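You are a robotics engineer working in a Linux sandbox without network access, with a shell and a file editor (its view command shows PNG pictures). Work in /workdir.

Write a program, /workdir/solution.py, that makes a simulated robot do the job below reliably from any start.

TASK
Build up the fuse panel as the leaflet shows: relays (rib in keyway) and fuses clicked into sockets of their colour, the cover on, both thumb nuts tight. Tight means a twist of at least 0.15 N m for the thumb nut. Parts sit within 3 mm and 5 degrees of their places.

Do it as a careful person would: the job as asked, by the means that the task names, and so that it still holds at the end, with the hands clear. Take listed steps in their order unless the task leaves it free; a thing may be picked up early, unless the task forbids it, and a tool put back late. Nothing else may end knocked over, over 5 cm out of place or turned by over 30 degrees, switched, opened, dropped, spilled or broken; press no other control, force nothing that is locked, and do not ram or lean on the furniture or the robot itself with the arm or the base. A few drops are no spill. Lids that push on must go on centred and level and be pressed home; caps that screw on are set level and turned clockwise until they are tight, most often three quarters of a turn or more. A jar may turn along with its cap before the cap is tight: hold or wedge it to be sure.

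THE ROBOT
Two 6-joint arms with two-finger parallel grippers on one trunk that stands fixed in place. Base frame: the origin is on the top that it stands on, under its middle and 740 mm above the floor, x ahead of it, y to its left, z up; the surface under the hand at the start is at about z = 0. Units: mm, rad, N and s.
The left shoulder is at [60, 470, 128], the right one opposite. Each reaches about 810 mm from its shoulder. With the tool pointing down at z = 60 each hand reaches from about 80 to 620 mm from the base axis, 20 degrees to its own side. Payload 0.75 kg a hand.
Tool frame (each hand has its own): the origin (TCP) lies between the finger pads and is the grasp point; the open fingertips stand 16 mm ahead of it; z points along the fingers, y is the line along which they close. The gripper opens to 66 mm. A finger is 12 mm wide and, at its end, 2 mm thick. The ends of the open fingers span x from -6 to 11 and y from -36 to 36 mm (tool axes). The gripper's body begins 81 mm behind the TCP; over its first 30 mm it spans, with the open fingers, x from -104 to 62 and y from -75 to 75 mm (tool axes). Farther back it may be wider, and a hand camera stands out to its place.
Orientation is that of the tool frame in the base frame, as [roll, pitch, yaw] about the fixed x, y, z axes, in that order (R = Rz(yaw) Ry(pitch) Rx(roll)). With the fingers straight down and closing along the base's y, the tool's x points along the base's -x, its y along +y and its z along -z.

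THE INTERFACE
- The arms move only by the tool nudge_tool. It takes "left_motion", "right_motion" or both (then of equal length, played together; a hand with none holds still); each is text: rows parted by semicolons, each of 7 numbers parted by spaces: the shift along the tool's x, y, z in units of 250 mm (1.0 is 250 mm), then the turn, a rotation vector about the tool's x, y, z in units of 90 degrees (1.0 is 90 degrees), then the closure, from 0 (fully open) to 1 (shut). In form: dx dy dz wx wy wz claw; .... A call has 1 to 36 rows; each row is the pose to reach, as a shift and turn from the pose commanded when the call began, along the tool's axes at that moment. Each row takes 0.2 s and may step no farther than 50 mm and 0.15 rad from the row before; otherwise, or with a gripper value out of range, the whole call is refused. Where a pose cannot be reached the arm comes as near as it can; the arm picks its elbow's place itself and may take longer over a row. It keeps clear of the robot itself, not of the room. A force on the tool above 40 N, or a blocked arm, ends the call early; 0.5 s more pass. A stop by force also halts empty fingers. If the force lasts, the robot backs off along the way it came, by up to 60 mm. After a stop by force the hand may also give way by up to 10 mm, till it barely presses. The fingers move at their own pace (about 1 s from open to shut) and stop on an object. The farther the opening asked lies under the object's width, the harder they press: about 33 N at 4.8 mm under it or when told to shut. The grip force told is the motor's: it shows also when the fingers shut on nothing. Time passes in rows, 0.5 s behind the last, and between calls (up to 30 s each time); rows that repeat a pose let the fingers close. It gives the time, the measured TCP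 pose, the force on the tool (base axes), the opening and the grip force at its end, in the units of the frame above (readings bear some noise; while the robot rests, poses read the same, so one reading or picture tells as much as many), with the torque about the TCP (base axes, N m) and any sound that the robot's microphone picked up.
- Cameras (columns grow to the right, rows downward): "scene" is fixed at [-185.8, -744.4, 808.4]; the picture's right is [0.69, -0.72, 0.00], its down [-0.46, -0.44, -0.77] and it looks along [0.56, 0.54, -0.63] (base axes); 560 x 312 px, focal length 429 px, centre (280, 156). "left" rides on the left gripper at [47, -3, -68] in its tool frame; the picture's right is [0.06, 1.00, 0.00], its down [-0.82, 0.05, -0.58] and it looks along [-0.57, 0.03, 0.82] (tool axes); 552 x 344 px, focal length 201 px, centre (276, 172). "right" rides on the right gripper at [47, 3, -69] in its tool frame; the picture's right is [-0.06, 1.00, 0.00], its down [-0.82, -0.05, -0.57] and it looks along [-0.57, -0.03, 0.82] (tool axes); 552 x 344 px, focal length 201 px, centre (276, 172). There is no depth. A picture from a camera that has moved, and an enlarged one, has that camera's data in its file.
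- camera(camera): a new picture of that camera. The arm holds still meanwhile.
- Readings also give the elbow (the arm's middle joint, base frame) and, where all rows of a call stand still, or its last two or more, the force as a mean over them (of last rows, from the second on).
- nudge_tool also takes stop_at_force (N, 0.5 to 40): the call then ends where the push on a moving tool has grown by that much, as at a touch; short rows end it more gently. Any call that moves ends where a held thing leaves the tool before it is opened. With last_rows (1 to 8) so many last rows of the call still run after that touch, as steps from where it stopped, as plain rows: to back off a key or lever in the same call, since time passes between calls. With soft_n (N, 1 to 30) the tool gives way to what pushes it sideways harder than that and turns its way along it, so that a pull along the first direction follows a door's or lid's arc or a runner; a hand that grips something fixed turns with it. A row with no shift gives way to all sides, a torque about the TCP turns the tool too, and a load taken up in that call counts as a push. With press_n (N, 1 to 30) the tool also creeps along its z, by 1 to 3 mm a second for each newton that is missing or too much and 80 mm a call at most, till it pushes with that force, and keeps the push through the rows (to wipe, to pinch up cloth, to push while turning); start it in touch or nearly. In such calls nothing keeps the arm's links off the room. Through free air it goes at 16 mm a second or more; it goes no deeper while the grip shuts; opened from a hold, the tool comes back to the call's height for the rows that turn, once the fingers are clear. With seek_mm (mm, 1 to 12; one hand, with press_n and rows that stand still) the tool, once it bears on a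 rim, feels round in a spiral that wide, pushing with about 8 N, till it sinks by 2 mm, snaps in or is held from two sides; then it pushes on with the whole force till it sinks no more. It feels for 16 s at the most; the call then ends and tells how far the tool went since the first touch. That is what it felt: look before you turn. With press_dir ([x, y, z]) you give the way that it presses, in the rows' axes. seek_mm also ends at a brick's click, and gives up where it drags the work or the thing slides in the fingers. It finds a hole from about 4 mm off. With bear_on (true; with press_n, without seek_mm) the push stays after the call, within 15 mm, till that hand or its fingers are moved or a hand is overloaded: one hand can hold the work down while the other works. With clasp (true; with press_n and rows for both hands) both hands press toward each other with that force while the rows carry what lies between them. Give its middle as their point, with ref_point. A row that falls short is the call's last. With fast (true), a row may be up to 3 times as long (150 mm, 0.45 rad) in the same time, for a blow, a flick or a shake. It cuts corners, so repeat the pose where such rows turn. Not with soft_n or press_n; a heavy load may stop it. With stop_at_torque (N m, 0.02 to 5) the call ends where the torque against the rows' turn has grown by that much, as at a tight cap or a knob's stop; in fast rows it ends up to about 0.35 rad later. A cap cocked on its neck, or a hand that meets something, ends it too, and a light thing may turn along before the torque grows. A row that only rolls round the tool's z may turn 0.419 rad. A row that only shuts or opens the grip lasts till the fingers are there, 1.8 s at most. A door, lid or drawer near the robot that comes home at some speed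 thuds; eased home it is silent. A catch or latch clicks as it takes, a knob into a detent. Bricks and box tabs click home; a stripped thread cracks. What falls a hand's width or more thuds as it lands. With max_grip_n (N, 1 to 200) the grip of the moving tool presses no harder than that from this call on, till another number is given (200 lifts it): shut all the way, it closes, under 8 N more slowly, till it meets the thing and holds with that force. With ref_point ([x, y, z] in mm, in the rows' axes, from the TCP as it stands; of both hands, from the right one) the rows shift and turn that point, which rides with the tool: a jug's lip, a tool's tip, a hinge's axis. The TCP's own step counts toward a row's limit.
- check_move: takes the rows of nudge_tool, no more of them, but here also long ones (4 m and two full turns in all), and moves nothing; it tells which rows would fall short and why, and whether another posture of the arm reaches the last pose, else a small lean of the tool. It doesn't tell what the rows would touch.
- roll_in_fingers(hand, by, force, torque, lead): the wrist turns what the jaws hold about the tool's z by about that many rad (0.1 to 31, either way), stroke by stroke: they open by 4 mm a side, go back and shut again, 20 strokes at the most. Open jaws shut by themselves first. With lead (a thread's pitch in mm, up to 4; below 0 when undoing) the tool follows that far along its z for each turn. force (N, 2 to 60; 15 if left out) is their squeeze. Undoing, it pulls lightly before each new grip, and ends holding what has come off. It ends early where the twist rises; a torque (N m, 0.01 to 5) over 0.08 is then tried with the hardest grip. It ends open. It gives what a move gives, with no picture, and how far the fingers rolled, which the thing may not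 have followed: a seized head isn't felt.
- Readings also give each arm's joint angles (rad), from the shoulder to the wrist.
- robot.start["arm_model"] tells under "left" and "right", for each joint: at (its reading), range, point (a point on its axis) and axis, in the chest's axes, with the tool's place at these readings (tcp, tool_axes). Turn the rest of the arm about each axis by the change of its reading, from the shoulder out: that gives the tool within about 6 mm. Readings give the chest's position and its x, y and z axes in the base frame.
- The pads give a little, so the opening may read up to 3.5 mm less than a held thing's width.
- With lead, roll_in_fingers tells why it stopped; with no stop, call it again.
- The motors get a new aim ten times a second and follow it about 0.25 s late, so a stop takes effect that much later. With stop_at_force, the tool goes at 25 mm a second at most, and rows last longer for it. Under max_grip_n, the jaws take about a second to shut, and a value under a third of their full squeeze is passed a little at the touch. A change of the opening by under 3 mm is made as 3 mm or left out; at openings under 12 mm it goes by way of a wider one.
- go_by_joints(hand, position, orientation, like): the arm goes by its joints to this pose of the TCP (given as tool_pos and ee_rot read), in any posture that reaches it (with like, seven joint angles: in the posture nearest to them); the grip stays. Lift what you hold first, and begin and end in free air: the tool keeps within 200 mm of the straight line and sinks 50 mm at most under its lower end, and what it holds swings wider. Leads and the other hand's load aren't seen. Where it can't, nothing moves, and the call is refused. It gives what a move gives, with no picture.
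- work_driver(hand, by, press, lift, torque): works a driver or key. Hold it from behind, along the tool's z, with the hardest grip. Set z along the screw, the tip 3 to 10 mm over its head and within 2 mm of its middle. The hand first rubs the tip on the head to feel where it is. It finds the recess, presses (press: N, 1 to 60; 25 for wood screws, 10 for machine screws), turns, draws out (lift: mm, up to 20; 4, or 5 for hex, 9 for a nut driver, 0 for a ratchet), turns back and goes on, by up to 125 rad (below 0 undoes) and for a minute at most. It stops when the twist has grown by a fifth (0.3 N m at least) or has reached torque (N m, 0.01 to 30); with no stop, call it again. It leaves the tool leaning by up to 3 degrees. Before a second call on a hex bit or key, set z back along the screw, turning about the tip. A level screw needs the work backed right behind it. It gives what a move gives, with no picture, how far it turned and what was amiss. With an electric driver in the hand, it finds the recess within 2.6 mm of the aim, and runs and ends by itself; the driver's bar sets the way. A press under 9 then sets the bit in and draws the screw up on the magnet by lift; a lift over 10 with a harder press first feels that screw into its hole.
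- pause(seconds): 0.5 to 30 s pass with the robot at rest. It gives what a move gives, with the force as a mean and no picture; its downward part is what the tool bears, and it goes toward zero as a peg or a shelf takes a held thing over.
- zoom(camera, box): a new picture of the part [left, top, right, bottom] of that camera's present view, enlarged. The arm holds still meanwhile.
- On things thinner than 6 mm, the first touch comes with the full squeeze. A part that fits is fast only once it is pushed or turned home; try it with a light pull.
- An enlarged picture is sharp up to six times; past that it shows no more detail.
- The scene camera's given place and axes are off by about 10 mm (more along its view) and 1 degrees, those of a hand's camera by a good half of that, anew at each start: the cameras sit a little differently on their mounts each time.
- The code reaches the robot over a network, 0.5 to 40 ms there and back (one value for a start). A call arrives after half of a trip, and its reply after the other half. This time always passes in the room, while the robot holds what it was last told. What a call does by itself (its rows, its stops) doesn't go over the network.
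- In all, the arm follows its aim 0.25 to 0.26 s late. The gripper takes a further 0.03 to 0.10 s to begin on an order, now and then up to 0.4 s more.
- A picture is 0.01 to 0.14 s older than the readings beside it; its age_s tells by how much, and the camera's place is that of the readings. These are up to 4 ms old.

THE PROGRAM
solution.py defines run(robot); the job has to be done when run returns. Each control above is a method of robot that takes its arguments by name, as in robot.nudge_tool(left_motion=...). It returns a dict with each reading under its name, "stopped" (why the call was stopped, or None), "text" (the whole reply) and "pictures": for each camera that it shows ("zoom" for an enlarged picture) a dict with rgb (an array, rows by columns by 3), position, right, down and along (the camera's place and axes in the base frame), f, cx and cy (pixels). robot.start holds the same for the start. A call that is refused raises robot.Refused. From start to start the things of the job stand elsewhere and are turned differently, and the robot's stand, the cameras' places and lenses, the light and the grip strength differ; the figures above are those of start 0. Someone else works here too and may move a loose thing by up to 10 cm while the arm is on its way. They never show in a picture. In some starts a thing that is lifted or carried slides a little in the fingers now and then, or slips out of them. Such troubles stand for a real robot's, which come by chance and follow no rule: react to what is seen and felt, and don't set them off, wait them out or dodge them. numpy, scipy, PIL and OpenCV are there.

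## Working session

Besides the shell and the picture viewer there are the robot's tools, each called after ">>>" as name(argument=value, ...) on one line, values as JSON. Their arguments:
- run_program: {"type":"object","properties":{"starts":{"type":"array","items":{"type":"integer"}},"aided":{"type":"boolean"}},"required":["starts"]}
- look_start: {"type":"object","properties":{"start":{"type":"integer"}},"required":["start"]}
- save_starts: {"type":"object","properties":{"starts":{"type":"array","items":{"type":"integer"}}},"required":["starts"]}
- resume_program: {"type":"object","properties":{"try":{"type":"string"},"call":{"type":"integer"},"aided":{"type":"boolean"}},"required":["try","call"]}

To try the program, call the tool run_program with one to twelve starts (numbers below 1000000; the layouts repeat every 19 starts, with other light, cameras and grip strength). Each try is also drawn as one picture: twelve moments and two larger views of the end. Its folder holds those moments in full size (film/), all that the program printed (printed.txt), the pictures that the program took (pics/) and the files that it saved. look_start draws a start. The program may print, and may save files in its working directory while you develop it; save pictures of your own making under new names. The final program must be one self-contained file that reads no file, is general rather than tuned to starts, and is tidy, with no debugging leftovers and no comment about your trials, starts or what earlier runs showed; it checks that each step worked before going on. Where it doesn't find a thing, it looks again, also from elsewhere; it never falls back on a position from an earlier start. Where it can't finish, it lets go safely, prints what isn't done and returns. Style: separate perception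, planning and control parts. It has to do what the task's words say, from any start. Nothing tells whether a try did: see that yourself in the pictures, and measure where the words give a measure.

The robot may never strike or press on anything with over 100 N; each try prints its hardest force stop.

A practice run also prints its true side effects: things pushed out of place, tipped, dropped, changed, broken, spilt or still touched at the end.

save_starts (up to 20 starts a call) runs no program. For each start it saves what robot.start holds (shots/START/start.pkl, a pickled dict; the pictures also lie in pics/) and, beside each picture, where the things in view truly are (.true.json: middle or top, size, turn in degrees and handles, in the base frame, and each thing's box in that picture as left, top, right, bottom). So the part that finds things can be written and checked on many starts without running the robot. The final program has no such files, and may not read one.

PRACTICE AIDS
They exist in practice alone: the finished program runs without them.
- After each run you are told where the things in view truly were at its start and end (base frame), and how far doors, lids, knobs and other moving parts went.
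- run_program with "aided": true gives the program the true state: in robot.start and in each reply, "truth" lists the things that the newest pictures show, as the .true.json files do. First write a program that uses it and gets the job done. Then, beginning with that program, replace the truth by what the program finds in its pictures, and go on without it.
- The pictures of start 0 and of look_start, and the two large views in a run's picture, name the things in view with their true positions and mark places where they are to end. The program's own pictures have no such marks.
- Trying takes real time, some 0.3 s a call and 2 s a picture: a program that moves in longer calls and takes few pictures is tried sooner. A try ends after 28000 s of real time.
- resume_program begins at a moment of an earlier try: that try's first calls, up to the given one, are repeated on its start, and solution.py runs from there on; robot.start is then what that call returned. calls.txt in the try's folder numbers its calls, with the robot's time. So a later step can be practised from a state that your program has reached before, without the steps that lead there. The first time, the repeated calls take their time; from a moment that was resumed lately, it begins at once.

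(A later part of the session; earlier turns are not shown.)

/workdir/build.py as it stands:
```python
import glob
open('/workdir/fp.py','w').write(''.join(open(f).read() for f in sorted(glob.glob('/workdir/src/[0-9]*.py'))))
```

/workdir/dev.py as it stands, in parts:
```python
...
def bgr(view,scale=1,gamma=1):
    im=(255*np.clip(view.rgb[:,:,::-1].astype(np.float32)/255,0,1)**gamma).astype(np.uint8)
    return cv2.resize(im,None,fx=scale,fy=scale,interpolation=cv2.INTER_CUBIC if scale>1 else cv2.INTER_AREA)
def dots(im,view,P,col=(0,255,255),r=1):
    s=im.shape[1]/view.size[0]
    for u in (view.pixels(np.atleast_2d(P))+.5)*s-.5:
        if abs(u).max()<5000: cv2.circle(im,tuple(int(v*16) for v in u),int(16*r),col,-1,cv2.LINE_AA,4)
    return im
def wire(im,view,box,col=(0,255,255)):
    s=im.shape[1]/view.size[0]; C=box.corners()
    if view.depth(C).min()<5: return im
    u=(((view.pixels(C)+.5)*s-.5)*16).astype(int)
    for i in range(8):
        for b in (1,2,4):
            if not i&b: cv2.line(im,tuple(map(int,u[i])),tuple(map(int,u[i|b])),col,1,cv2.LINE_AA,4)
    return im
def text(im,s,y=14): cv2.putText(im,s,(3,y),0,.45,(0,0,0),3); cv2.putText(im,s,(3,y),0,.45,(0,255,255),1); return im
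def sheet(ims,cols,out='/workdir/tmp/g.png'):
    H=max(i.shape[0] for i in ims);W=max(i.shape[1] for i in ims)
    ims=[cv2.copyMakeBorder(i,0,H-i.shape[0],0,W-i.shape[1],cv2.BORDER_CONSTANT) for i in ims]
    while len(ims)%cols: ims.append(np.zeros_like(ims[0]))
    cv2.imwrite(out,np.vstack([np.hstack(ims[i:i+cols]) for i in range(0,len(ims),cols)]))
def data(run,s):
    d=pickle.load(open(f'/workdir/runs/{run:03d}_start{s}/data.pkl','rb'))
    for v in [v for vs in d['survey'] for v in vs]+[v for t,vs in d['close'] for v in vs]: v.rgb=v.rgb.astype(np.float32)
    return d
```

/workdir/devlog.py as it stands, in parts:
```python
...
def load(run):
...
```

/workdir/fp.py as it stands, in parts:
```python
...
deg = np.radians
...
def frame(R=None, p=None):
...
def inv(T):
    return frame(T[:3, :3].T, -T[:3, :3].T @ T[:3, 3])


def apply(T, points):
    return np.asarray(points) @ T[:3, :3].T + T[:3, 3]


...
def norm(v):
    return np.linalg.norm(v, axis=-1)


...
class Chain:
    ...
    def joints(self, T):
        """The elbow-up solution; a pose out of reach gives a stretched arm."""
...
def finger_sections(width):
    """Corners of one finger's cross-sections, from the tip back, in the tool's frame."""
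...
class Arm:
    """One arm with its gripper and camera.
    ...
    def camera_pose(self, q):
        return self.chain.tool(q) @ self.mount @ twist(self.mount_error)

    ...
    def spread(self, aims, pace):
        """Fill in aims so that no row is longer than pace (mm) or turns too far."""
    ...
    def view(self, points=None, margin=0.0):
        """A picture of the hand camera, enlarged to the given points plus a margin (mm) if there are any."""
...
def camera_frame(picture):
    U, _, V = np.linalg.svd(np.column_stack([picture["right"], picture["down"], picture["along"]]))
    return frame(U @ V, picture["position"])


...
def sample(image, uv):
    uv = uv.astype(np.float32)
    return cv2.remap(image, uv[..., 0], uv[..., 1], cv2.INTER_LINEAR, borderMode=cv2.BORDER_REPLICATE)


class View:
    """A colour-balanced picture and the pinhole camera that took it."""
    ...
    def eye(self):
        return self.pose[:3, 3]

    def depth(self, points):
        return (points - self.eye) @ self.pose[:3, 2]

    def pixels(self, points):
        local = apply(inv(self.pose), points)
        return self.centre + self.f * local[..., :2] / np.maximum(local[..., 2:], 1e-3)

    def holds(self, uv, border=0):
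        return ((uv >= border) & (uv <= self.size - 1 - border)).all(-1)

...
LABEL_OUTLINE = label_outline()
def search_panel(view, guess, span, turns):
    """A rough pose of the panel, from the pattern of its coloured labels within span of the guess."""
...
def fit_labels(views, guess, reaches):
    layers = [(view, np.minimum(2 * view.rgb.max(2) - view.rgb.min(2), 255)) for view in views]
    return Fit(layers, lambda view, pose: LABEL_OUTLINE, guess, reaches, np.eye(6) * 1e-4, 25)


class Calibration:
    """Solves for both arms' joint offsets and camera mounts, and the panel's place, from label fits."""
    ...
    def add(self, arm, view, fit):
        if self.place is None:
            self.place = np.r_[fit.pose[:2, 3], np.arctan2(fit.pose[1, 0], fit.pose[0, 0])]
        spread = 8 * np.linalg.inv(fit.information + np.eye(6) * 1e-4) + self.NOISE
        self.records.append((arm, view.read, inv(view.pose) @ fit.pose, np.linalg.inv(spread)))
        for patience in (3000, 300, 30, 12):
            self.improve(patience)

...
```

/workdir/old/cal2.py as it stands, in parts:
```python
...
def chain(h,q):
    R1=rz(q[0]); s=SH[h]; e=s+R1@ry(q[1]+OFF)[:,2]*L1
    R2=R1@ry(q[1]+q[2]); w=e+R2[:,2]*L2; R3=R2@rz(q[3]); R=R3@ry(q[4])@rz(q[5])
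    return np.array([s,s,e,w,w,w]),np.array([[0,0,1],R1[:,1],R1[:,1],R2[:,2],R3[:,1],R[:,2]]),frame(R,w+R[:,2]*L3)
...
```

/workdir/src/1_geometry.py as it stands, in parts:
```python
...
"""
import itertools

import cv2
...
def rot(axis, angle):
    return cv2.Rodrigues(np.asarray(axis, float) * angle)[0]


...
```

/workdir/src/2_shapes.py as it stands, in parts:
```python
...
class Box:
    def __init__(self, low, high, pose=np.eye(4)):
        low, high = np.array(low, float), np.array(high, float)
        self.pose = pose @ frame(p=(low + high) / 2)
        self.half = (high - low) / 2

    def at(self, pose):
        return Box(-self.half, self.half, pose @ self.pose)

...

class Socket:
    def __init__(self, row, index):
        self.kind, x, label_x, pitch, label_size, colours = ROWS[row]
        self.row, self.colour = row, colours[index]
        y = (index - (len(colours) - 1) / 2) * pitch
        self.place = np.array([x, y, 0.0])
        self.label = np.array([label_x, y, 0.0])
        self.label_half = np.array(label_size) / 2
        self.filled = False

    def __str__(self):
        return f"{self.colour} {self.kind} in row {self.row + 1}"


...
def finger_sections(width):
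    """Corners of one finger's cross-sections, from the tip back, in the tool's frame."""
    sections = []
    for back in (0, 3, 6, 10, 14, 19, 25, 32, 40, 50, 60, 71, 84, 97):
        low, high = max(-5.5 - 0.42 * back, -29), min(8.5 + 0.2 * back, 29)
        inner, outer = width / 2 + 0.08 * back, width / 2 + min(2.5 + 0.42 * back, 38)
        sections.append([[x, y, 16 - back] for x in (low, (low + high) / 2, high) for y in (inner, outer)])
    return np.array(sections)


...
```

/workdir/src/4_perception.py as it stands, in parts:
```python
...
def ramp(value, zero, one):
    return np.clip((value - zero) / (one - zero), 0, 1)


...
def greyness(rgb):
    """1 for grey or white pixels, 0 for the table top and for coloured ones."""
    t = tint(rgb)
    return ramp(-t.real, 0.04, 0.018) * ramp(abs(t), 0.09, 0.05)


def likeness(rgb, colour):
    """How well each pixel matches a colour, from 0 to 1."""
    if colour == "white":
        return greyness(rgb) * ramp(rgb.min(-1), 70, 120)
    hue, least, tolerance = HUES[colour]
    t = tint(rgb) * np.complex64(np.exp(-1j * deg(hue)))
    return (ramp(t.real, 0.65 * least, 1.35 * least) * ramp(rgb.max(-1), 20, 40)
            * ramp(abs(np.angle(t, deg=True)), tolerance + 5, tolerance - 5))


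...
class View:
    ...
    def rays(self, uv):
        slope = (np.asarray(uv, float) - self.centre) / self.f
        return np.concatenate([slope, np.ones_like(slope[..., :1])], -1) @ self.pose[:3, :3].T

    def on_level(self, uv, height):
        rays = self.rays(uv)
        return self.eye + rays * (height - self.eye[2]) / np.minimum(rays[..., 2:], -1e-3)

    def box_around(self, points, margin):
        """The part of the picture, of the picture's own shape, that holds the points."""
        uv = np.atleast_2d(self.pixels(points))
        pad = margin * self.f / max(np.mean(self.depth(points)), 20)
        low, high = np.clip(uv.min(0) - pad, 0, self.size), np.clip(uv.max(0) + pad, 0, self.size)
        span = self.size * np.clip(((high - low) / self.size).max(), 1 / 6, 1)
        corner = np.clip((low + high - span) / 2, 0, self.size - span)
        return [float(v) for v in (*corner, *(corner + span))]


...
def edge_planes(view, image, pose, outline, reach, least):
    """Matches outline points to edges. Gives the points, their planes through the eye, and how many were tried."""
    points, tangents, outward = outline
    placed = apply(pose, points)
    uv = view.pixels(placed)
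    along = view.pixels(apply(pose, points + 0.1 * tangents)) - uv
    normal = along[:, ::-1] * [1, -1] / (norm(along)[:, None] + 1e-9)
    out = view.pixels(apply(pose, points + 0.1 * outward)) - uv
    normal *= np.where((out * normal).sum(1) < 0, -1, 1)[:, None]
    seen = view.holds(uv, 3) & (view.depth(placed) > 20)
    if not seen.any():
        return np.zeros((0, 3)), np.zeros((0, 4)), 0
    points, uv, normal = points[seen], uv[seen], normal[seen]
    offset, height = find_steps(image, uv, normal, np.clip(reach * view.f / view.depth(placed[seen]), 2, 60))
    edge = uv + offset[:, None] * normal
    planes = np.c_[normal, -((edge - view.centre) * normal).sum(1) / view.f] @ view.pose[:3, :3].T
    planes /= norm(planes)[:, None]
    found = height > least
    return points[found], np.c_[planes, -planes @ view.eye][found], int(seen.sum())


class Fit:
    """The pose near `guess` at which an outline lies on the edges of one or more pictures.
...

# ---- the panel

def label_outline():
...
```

View /workdir/tmp/g.png

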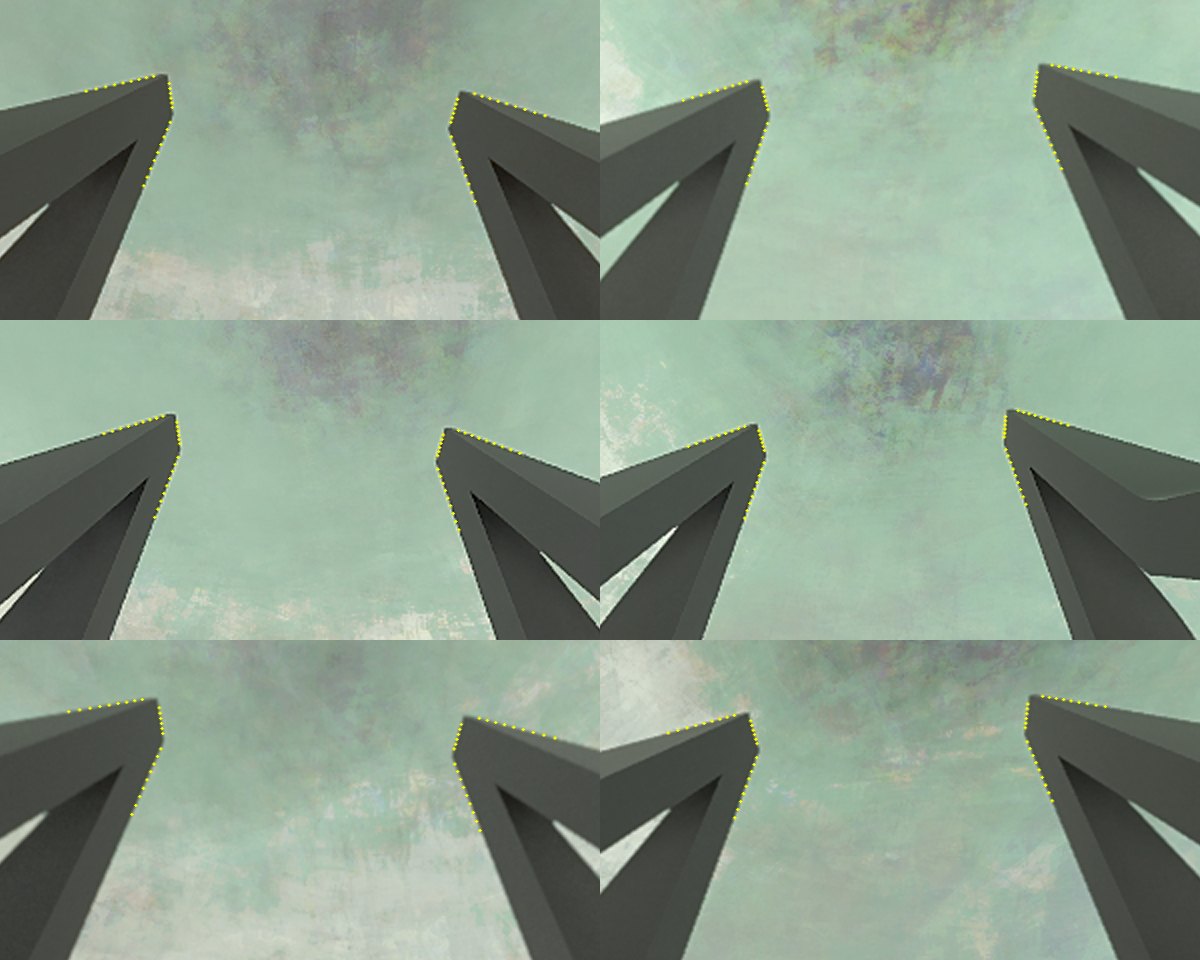

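```bash
cd /workdir; cat >> dev.py <<'E'
def loadlog(d):
    out=[]
    with open(d+'/log.pkl','rb') as f:
        while True:
            try: out.append(pickle.load(f))
            except EOFError: return out
E
cat > t1.py <<'E'
from dev import *
class R: pass
ims=[]
for s,P0 in ((29,[240,-90]),):
    L=loadlog(f'runs/008_start{s}'); r=R(); r.start=L[0][2]; arms={h:Arm(r,h) for h in ('left','right')}; cal=Calibration(arms.values())
    for i,(n,kw,_) in enumerate(L):
        if n!='#view': continue
        a=arms[kw['h']]; p=L[i+2][2]['pictures']['zoom']
        read=a.chain.joints(camera_frame(p)@inv(a.mount)); v=View(p,a.camera_pose(read+a.offsets),a.gains); v.read=read
        T=search_panel(v,cal.panel if cal.records else frame(p=P0+[34]),60,deg(np.arange(-9,10,3)))
        if T is None: ims.append(text(bgr(v,.5),'none')); continue
        fit=fit_labels([v],T,(4,3,1.5,1,.6))
        if fit.matched<170 or fit.share<.5: ims.append(text(dots(bgr(v,.5),v,apply(T,LABEL_OUTLINE[0]),r=.3),'%d %.2f'%(fit.matched,fit.share))); continue
        cal.add(a,v,fit)
sheet(ims[::3][:15],5)
E
python3 t1.py
```

```text
(no output)
```

View /workdir/tmp/g.png

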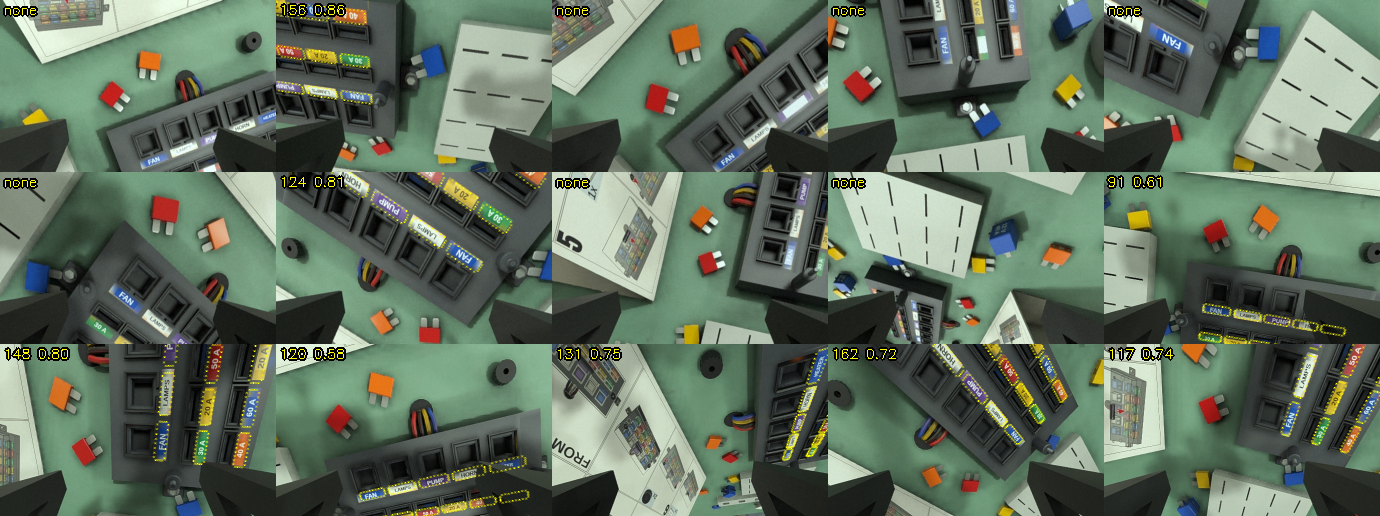

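```bash
cd /workdir; cat >> dev.py <<'E'
def mosaic(views,xr,yr,z=0,s=1,grid=50,T=np.eye(4),gamma=1):
    x=np.arange(xr[1],xr[0],-1/s); y=np.arange(yr[1],yr[0],-1/s)
    P=apply(T,np.stack(np.broadcast_arrays(x[:,None],y[None,:],z),-1)); out=np.zeros(P.shape,np.float32); best=np.full(P.shape[:2],1e9)
    for v in views:
        uv=v.pixels(P); d=norm(P[...,:2]-v.eye[:2])/v.eye[2]
        ok=v.holds(uv)&(v.depth(P)>10)&(d<best)
        if hasattr(v,'tool'):
            m=np.zeros(v.rgb.shape[:2],np.uint8); F=finger_sections(v.width)
            for sg in (1,-1): cv2.fillConvexPoly(m,cv2.convexHull(v.pixels(apply(v.tool,F[:11].reshape(-1,3)*[1,sg,1])).astype(np.int32)),1)
            ok&=sample(cv2.dilate(m,np.ones((9,9))),uv)==0
        out[ok]=sample(v.rgb,uv)[ok]; best[ok]=d[ok]
    im=(255*np.clip(out/255,0,1)**gamma).astype(np.uint8)[:,:,::-1].copy()
    for t in range(int(np.ceil(xr[0]/grid))*grid,int(xr[1]),grid):
        u=min(int(round((xr[1]-t)*s)),len(x)-1); im[u,::5]=(0,255,255); cv2.putText(im,str(t),(2,u+4),0,.35,(0,255,255))
    for t in range(int(np.ceil(yr[0]/grid))*grid,int(yr[1]),grid):
        u=min(int(round((yr[1]-t)*s)),len(y)-1); im[::5,u]=(0,255,255); cv2.putText(im,str(t),(u-10,10),0,.35,(0,255,255))
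    return im
E
cat > t1.py <<'E'
from dev import *
d=data(11,15); V=[v for vs in d['survey'] for v in vs[1:]]
print(np.array([vs[0].eye for vs in d['survey']]).round().tolist())
sheet([mosaic(V,(-150,750),(-750,750),0,1.1)],1)
E
python3 t1.py
```

```text
[[73.0, 204.0, 320.0], [194.0, 131.0, 320.0], [334.0, 133.0, 320.0], [344.0, 298.0, 275.0], [520.0, 373.0, 308.0], [511.0, 622.0, 270.0], [453.0, 422.0, 317.0], [325.0, 423.0, 318.0], [201.0, 455.0, 320.0], [306.0, -90.0, 334.0], [259.0, -131.0, 344.0], [110.0, -150.0, 345.0], [268.0, -383.0, 347.0], [398.0, -404.0, 347.0], [484.0, -531.0, 337.0]]
```

View /workdir/tmp/g.png

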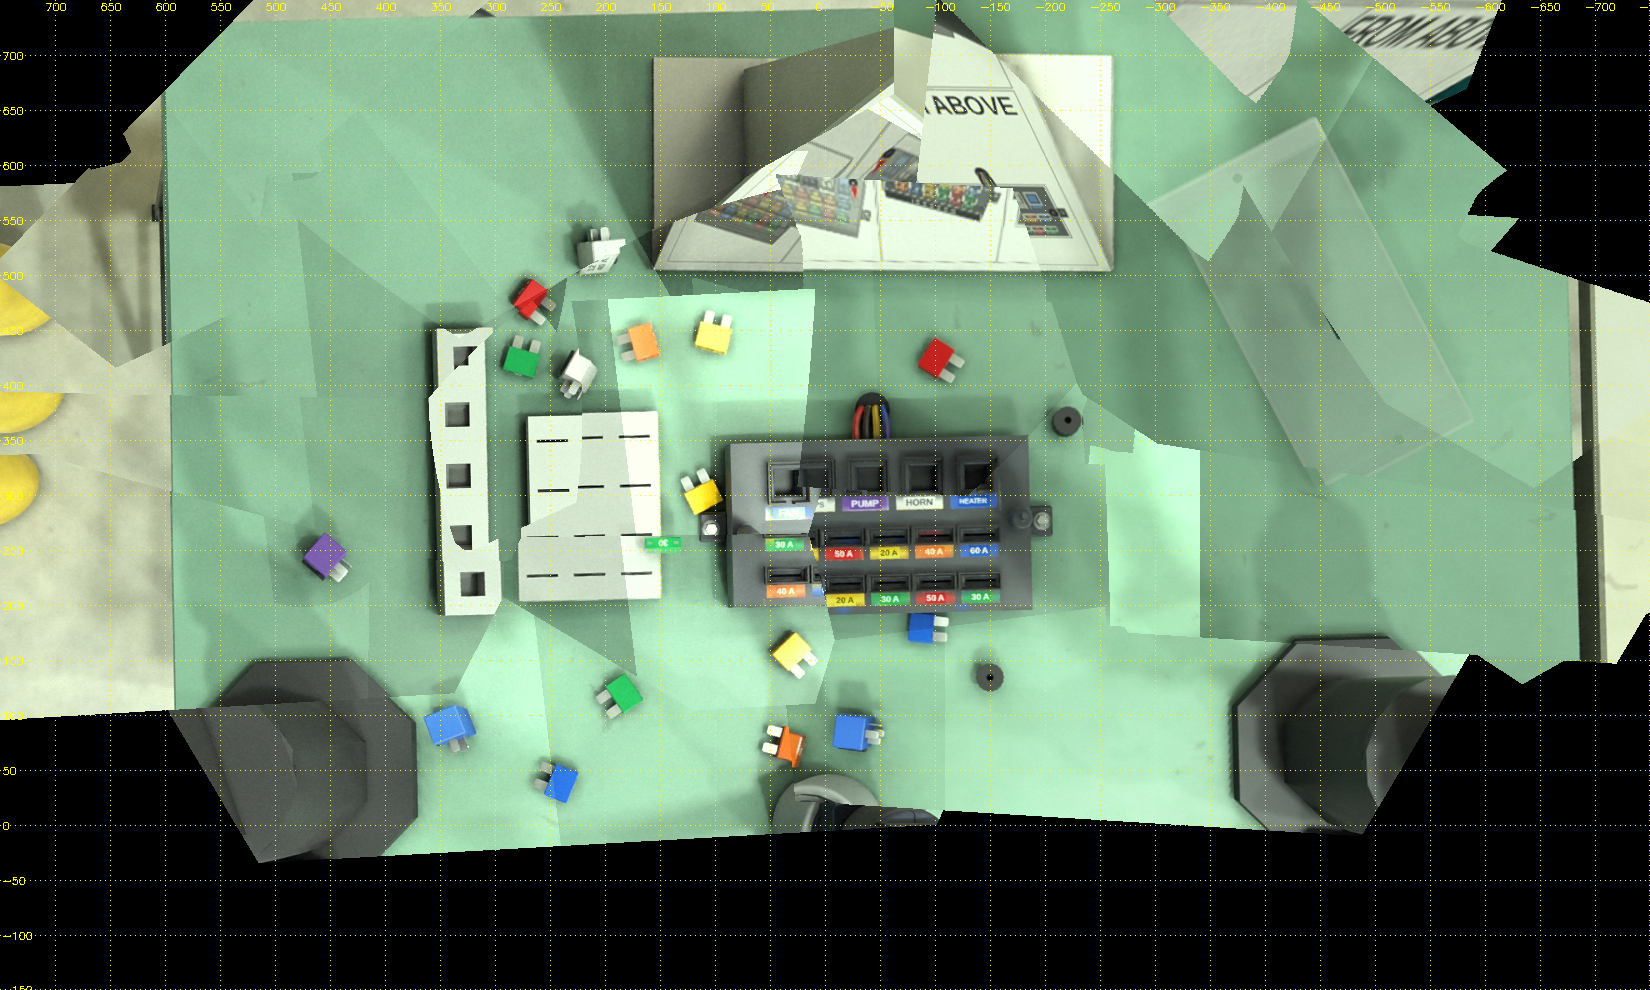

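```bash
cd /workdir
python3 - <<'E'
s=open('/workdir/src/2_shapes.py').read()
s=s.replace("low, high = max(-5.5 - 0.42 * back, -29), min(8.5 + 0.2 * back, 29)","low, high = max(-2.5 - 0.42 * back, -29), min(8.5 + 0.21 * back, 29)")
s=s.replace("inner, outer = width / 2 + 0.08 * back, width / 2 + min(2.5 + 0.42 * back, 38)","inner, outer = width / 2 + 0.1 * back, width / 2 + min(2.2 + 0.42 * back, 38)")
s=s.replace('''class Socket:''','''def bevelled(size, bevel):
    """Corners of a box with broken edges."""
    corners = np.array(list(itertools.product((-1, 1), repeat=3)))
    return np.vstack([corners * (np.array(size) / 2 - bevel * (1 - axis)) for axis in np.eye(3)])


def cylinder(radius, low, high):
    turn = np.arange(24) * np.pi / 12
    return np.array([[radius * np.cos(a), radius * np.sin(a), z] for z in (low, high) for a in turn])


class Kind:
    """The shape of a kind of thing: a convex body around its frame's origin, and trimmings on it.

    trimmings are (box, look, outward direction); rests are (turn, height, usual) for each way it can lie;
    the thing looks the same again after a turn of `period` about its own z.
    """

    def __init__(self, name, body, trimmings, rests, period):
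        self.name, self.body, self.trimmings, self.rests, self.period = name, body, trimmings, rests, period
        self.size = np.ptp(body, axis=0)
        self.boxes = [Box(body.min(0), body.max(0))] + [box for box, _, _ in trimmings]
        self.radius = max(norm(box.corners()).max() for box in self.boxes)


RACK_HEIGHT = 21.0
UP, OVER = np.eye(3), rot(X, np.pi)

# A part's z points away from its blades; a relay's x points to its rib.
FUSE = Kind("fuse", bevelled((9, 29, 21), 0.5),
            [(Box((-0.5, y - 4.2, -23.5), (0.5, y + 4.2, -10.5)), "metal", -Z) for y in (-8.2, 8.2)],
            [(rot(Y, np.pi / 2), 4.5, True), (UP, RACK_HEIGHT + 10.5, False), (rot(X, np.pi / 2), 14.5, False),
             (OVER, 10.5, False)], np.pi)
RELAY = Kind("relay", bevelled((28, 28, 24), 0.6),
             [(Box((-4, -8.5, -24), (7, 8.5, -12)), "metal", -Z), (Box((14, -2, -12), (17, 2, 11)), "dark", X)],
             [(rot(X, np.pi / 2), 14, True), (rot(X, -np.pi / 2), 14, True), (rot(Y, -np.pi / 2), 14, False),
              (rot(Y, np.pi / 2), 16, False), (UP, 24, False), (UP, RACK_HEIGHT + 12, False), (OVER, 12, False)],
             2 * np.pi)
KINDS = {"fuse": FUSE, "relay": RELAY}


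class Thing:
    def __init__(self, kind, colour, pose, score=0.0):
        self.kind, self.colour, self.pose, self.score = kind, colour, pose, score

    @property
    def place(self):
        return self.pose[:3, 3]

    def boxes(self):
        return [box.at(self.pose) for box in self.kind.boxes]

    def __str__(self):
        return f"{self.colour} {self.kind.name}"


class Socket:''')
open('/workdir/src/2_shapes.py','w').write(s)

s=open('/workdir/src/4_perception.py').read()
s=s.replace('''    if colour == "white":
        return greyness(rgb) * ramp(rgb.min(-1), 70, 120)
''','''    if colour == "white":
        return greyness(rgb) * ramp(rgb.min(-1), 70, 120)
    if colour == "dark":
        return np.maximum(greyness(rgb) * ramp(rgb.max(-1), 110, 70), ramp(rgb.max(-1), 55, 35))
''')
s=s.replace('''        self.pose = pose

    @property
    def eye(self):''','''        self.pose = pose
        self.clear = np.ones(self.rgb.shape[:2], np.float32)

    @property
    def eye(self):''')
s=s.replace('''    def box_around(self''','''    def paint(self, image, corners, value):
        """Fill the silhouette of a convex solid."""
        corners = corners[self.depth(corners) > 5]
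        if len(corners) > 2:
            hull = cv2.convexHull(np.round(np.clip(self.pixels(corners), -1e4, 1e4) * 16).astype(np.int32))
            cv2.fillConvexPoly(image, hull, value, cv2.LINE_8, 4)

    def hide(self, corners):
        """Leave out of account what a convex solid covers."""
        self.paint(self.clear, corners, 0)

    def spotlight(self, point, radius, cell):
        """The surroundings of a point as a camera turned toward it would see them, at cell mm a pixel."""
        spot = copy.copy(self)
        toward = (point - self.eye) / norm(point - self.eye)
        across = np.cross(self.pose[:3, 1], toward)
        across /= norm(across)
        spot.pose = frame(np.column_stack([across, np.cross(toward, across), toward]), self.eye)
        half = int(radius / cell)
        spot.f, spot.centre, spot.size = norm(point - self.eye) / cell, np.array([half, half]), np.full(2, 2 * half + 1)
        uv = self.pixels(self.eye + spot.rays(np.stack(np.meshgrid(*map(np.arange, spot.size)), -1)))
        shrink = int(self.f / spot.f) | 1
        spot.rgb = sample(cv2.blur(self.rgb, (shrink, shrink)), uv)
        spot.clear = sample(self.clear, uv) * self.holds(uv)
        return spot

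    def box_around(self''')
s=s.replace("    seen = view.holds(uv, 3) & (view.depth(placed) > 20)\n","    seen = view.holds(uv, 3) & (view.depth(placed) > 20) & (sample(view.clear, uv[None])[0] > 0.9)\n")
s=s.replace('''# ---- the panel
''','''# ---- things of a known shape

def silhouette(corners, step=1.5):
    """The outline function of a convex solid."""
    def outline(view, pose):
        ring = corners[cv2.convexHull(view.pixels(apply(pose, corners)).astype(np.float32), returnPoints=False)[:, 0]]
        rows = []
        for a, b in zip(ring, np.roll(ring, 1, 0)):
            count = int(norm(b - a) / step)
            rows += [(a + (b - a) * (k + 0.5) / count, b - a) for k in range(count)]
        points, tangents = (np.array(column) for column in zip(*rows))
        return points, tangents / norm(tangents)[:, None], (points - corners.mean(0)) / 10
    return outline


def evidence(view, colour):
    """Per pixel, how much it speaks for the body's colour, for metal and for something dark."""
    maps = [likeness(view.rgb, colour) - 0.5, greyness(view.rgb) - 0.45, likeness(view.rgb, "dark") - 0.35]
    return (np.stack(maps, -1) * view.clear[..., None]).astype(np.float32)


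def template(view, kind, pose, rim):
    """Per pixel, what the evidence counts if the thing is at that pose."""
    label = np.zeros(view.size[::-1], np.uint8)
    eye = apply(inv(pose), view.eye)
    front = [(eye - box.pose[:3, 3]) @ outward > -abs(box.half @ outward) for box, _, outward in kind.trimmings]
    for layer in (False, None, True):
        if layer is None:
            view.paint(label, apply(pose, kind.body), 1)
        for (box, look, _), in_front in zip(kind.trimmings, front):
            if layer is not None and in_front == layer:
                view.paint(label, apply(pose, box.corners()), 2 if look == "metal" else 3)
    around = cv2.dilate(label, np.ones((2 * rim + 1,) * 2, np.uint8)) > 0
    label[around & (label == 0)] = 4
    return np.float32([[0, 0, 0], [1, 0, 0], [0, 0.7, 0], [0, 0, 1.5], [-0.7, 0, 0]])[label]


def level_prior(pose, height, tilt):
    """Information that holds a thing at its height and level, each within the given spread."""
    up = pose[2, :3]
    prior = np.eye(6) * 1e-3
    prior[:3, :3] += np.outer(up, up) / height ** 2
    prior[3:, 3:] += (np.eye(3) - np.outer(up, up)) / tilt ** 2
    return prior


def fit_thing(views, thing, prior, reaches=(3, 1.5, 0.8)):
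    layers = [(view, cv2.GaussianBlur(likeness(view.rgb, thing.colour), (0, 0), 0.8)) for view in views]
    return Fit(layers, silhouette(thing.kind.body), thing.pose, reaches, prior, 0.2)


def agreement(view, thing, cell=0.5):
    """The area (mm2) that speaks for the thing at its pose, and its share of the most there could be."""
    spot = view.spotlight(thing.place, thing.kind.radius + 5, cell)
    weights = template(spot, thing.kind, thing.pose, int(2.5 / cell))
    seen = (weights * evidence(spot, thing.colour)).sum()
    return seen * cell ** 2, seen / max(0.5 * abs(weights).sum(), 1)


def locate(view, point, colour, kinds, leeway=16.0):
    """The thing of that colour and of one of the kinds that best explains the view near a point."""
    found = []
    for kind in kinds:
        spot = view.spotlight(point, kind.radius + 5 + leeway, 1.0)
        small = view.spotlight(point, kind.radius + 5, 1.0)
        maps = evidence(spot, colour)
        for R, height, usual in kind.rests:
            middle = spot.on_level(spot.centre, height)
            best = []
            for yaw in np.arange(0, kind.period if abs(R[2, 2]) > 0.9 else 2 * np.pi, min(kind.period, deg(15))):
                pose = frame(rot(Z, yaw) @ R, middle)
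                match = cv2.matchTemplate(maps, template(small, kind, pose, 3), cv2.TM_CCORR)
                _, score, _, corner = cv2.minMaxLoc(match)
                best.append((score, frame(pose[:3, :3], spot.on_level(small.centre + corner, height))))
            for score, pose in sorted(best, key=lambda one: -one[0])[:3 if usual else 1]:
                found.append((score * (1 if usual else 0.93), usual, Thing(kind, colour, pose)))
    winner, most = None, 0.0
    for _, usual, thing in sorted(found, key=lambda one: -one[0])[:5]:
        spot = view.spotlight(thing.place, thing.kind.radius + 12, 0.33)
        thing.pose = fit_thing([spot], thing, level_prior(thing.pose, 0.15, 0.01), (4, 2, 1)).pose
        area, thing.score = agreement(view, thing)
        if area * (1 if usual else 0.95) > most:
            winner, most = thing, area * (1 if usual else 0.95)
    return winner


# ---- the panel
''')
open('/workdir/src/4_perception.py','w').write(s)
s=open('/workdir/src/1_geometry.py').read()
s=s.replace("import itertools\n","import copy\nimport itertools\n")
open('/workdir/src/1_geometry.py','w').write(s)
s=open('/workdir/dev.py').read()
s=s.replace("v.rgb=v.rgb.astype(np.float32)\n","v.rgb=v.rgb.astype(np.float32); v.clear=getattr(v,'clear',np.ones(v.rgb.shape[:2],np.float32))\n")
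s+='''
def show(view,thing,size=40,cell=.35,label=''):
    sp=view.spotlight(thing.place,size,cell); im=bgr(sp)
    for b in thing.boxes(): wire(im,sp,b)
    return text(im,label)
def centre(th):
    C=np.vstack([b.corners() for b in th.kind.boxes]); return apply(th.pose,(C.min(0)+C.max(0))/2)
'''
open('/workdir/dev.py','w').write(s)
E
python3 build.py; cat > t1.py <<'E'
from dev import *
ims=[]
for s in (0,15):
    d=data(11,s)
    for t,vs in d['close']:
        if 'cover' in t['name']: continue
        col=t['name'].split()[0]; t0=time.time()
        th=locate(vs[1],np.array(t['centre']),col,[FUSE,RELAY] if col=='blue' else [KINDS[t['name'].split()[-1]]]); t0=time.time()-t0
        f=fit_thing([vs[1]],th,level_prior(th.pose,20,.3))
        print(t['name'][:8],th.kind.name,np.array(t['centre'][:2]),centre(th)-t['centre'],'%.2f %.2fs'%(th.score,t0),'free dz %.1f tilt %.1f %.2f'%(f.pose[2,3]-th.pose[2,3],np.degrees(np.arccos(min(1,f.pose[2,:3]@th.pose[2,:3]))),f.share))
        ims.append(show(vs[1],th,label='%.2f'%th.score))
sheet(ims[:28],7)
E
python3 t1.py
```

```text
purple r relay [432. 435.] [5.99 0.74 0.01] 0.92 0.40s free dz 4.9 tilt 5.9 0.79
white re relay [333. 409.] [6.15 0.98 0.  ] 0.92 0.38s free dz 7.0 tilt 0.6 0.61
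blue rel relay [569. 351.] [6.04 0.18 0.02] 0.93 0.54s free dz 7.5 tilt 3.3 0.73
green bl fuse [162. 301.] [ 6.56  1.88 -0.48] 0.95 0.25s free dz 3.4 tilt 4.8 0.79
red blad fuse [489. 251.] [ 6.5  -0.62 -0.5 ] 0.89 0.24s free dz -4.0 tilt 6.4 0.96
blue bla fuse [124. 177.] [ 5.56  1.87 -0.48] 0.96 0.53s free dz 1.6 tilt 4.7 1.00
yellow b fuse [421. 130.] [ 5.2   0.47 -0.49] 0.94 0.23s free dz 0.9 tilt 12.4 0.94
blue bla fuse [268. 113.] [ 6.07  0.77 -4.5 ] 0.96 0.53s free dz 4.8 tilt 3.8 0.90
yellow b fuse [162.  84.] [ 5.4   1.02 -0.48] 0.96 0.24s free dz 2.8 tilt 4.9 1.00
blue rel relay [440.  61.] [ 4.26 -0.3   0.01] 0.83 0.54s free dz 0.1 tilt 2.4 0.76
orange b fuse [402.  -1.] [ 5.61  0.65 -0.5 ] 0.90 0.24s free dz 6.4 tilt 21.9 0.96
green bl fuse [462. -21.] [ 6.06 -0.89 -0.5 ] 0.85 0.23s free dz 1.4 tilt 3.6 0.99
yellow b fuse [168. -71.] [ 4.36  2.21 -0.49] 0.96 0.22s free dz 2.2 tilt 3.4 1.00
orange b fuse [ 407. -103.] [ 5.1  -1.17 -0.51] 0.92 0.24s free dz -0.2 tilt 4.1 0.97
purple r relay [248. 447.] [-9.9   4.08  0.02] 0.92 0.41s free dz 7.2 tilt 1.8 0.73
blue rel relay [ 92. 331.] [-6.36  0.76  0.  ] 0.92 0.57s free dz 10.2 tilt 2.8 0.73
blue bla fuse [ 47. 244.] [-4.99  0.43 -0.5 ] 0.93 0.53s free dz 5.3 tilt 3.5 0.79
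white re relay [414. 221.] [-8.54  6.79 -0.08] 0.88 0.39s free dz -1.5 tilt 3.2 0.88
white re relay [530. 200.] [-9.04 13.97 -0.04] 0.66 0.40s free dz 2.4 tilt 0.1 0.62
green bl fuse [120. 186.] [-5.21  1.21 -0.48] 0.95 0.25s free dz 1.8 tilt 5.0 1.00
orange b fuse [442. 162.] [-7.12  5.54 -0.51] 0.86 0.25s free dz -5.6 tilt 2.1 0.92
green bl fuse [253. 141.] [  2.15  10.42 -20.5 ] 0.28 0.25s free dz 1.3 tilt 1.6 0.10
yellow b fuse [309. 109.] [-3.6   4.49 -0.47] 0.91 0.24s free dz 1.3 tilt 5.9 1.00
yellow b fuse [452.  92.] [-6.1   5.36 -0.51] 0.89 0.23s free dz -0.5 tilt 3.9 1.00
orange b fuse [76. 39.] [-2.9   0.91 -0.48] 0.95 0.23s free dz 7.1 tilt 1.7 0.77
yellow b fuse [156.  26.] [-2.74  2.74 -0.48] 0.97 0.22s free dz 6.0 tilt 2.0 0.79
blue rel relay [ 87. -35.] [-2.78 -1.29  0.02] 0.91 0.53s free dz 2.2 tilt 3.9 1.00
blue bla fuse [181. -96.] [-1.4   1.1  -0.49] 0.94 0.54s free dz 0.3 tilt 6.6 1.00
red blad fuse [ 421. -114.] [-1.47  8.39 -0.52] 0.84 0.22s free dz -6.4 tilt 4.4 0.92
```

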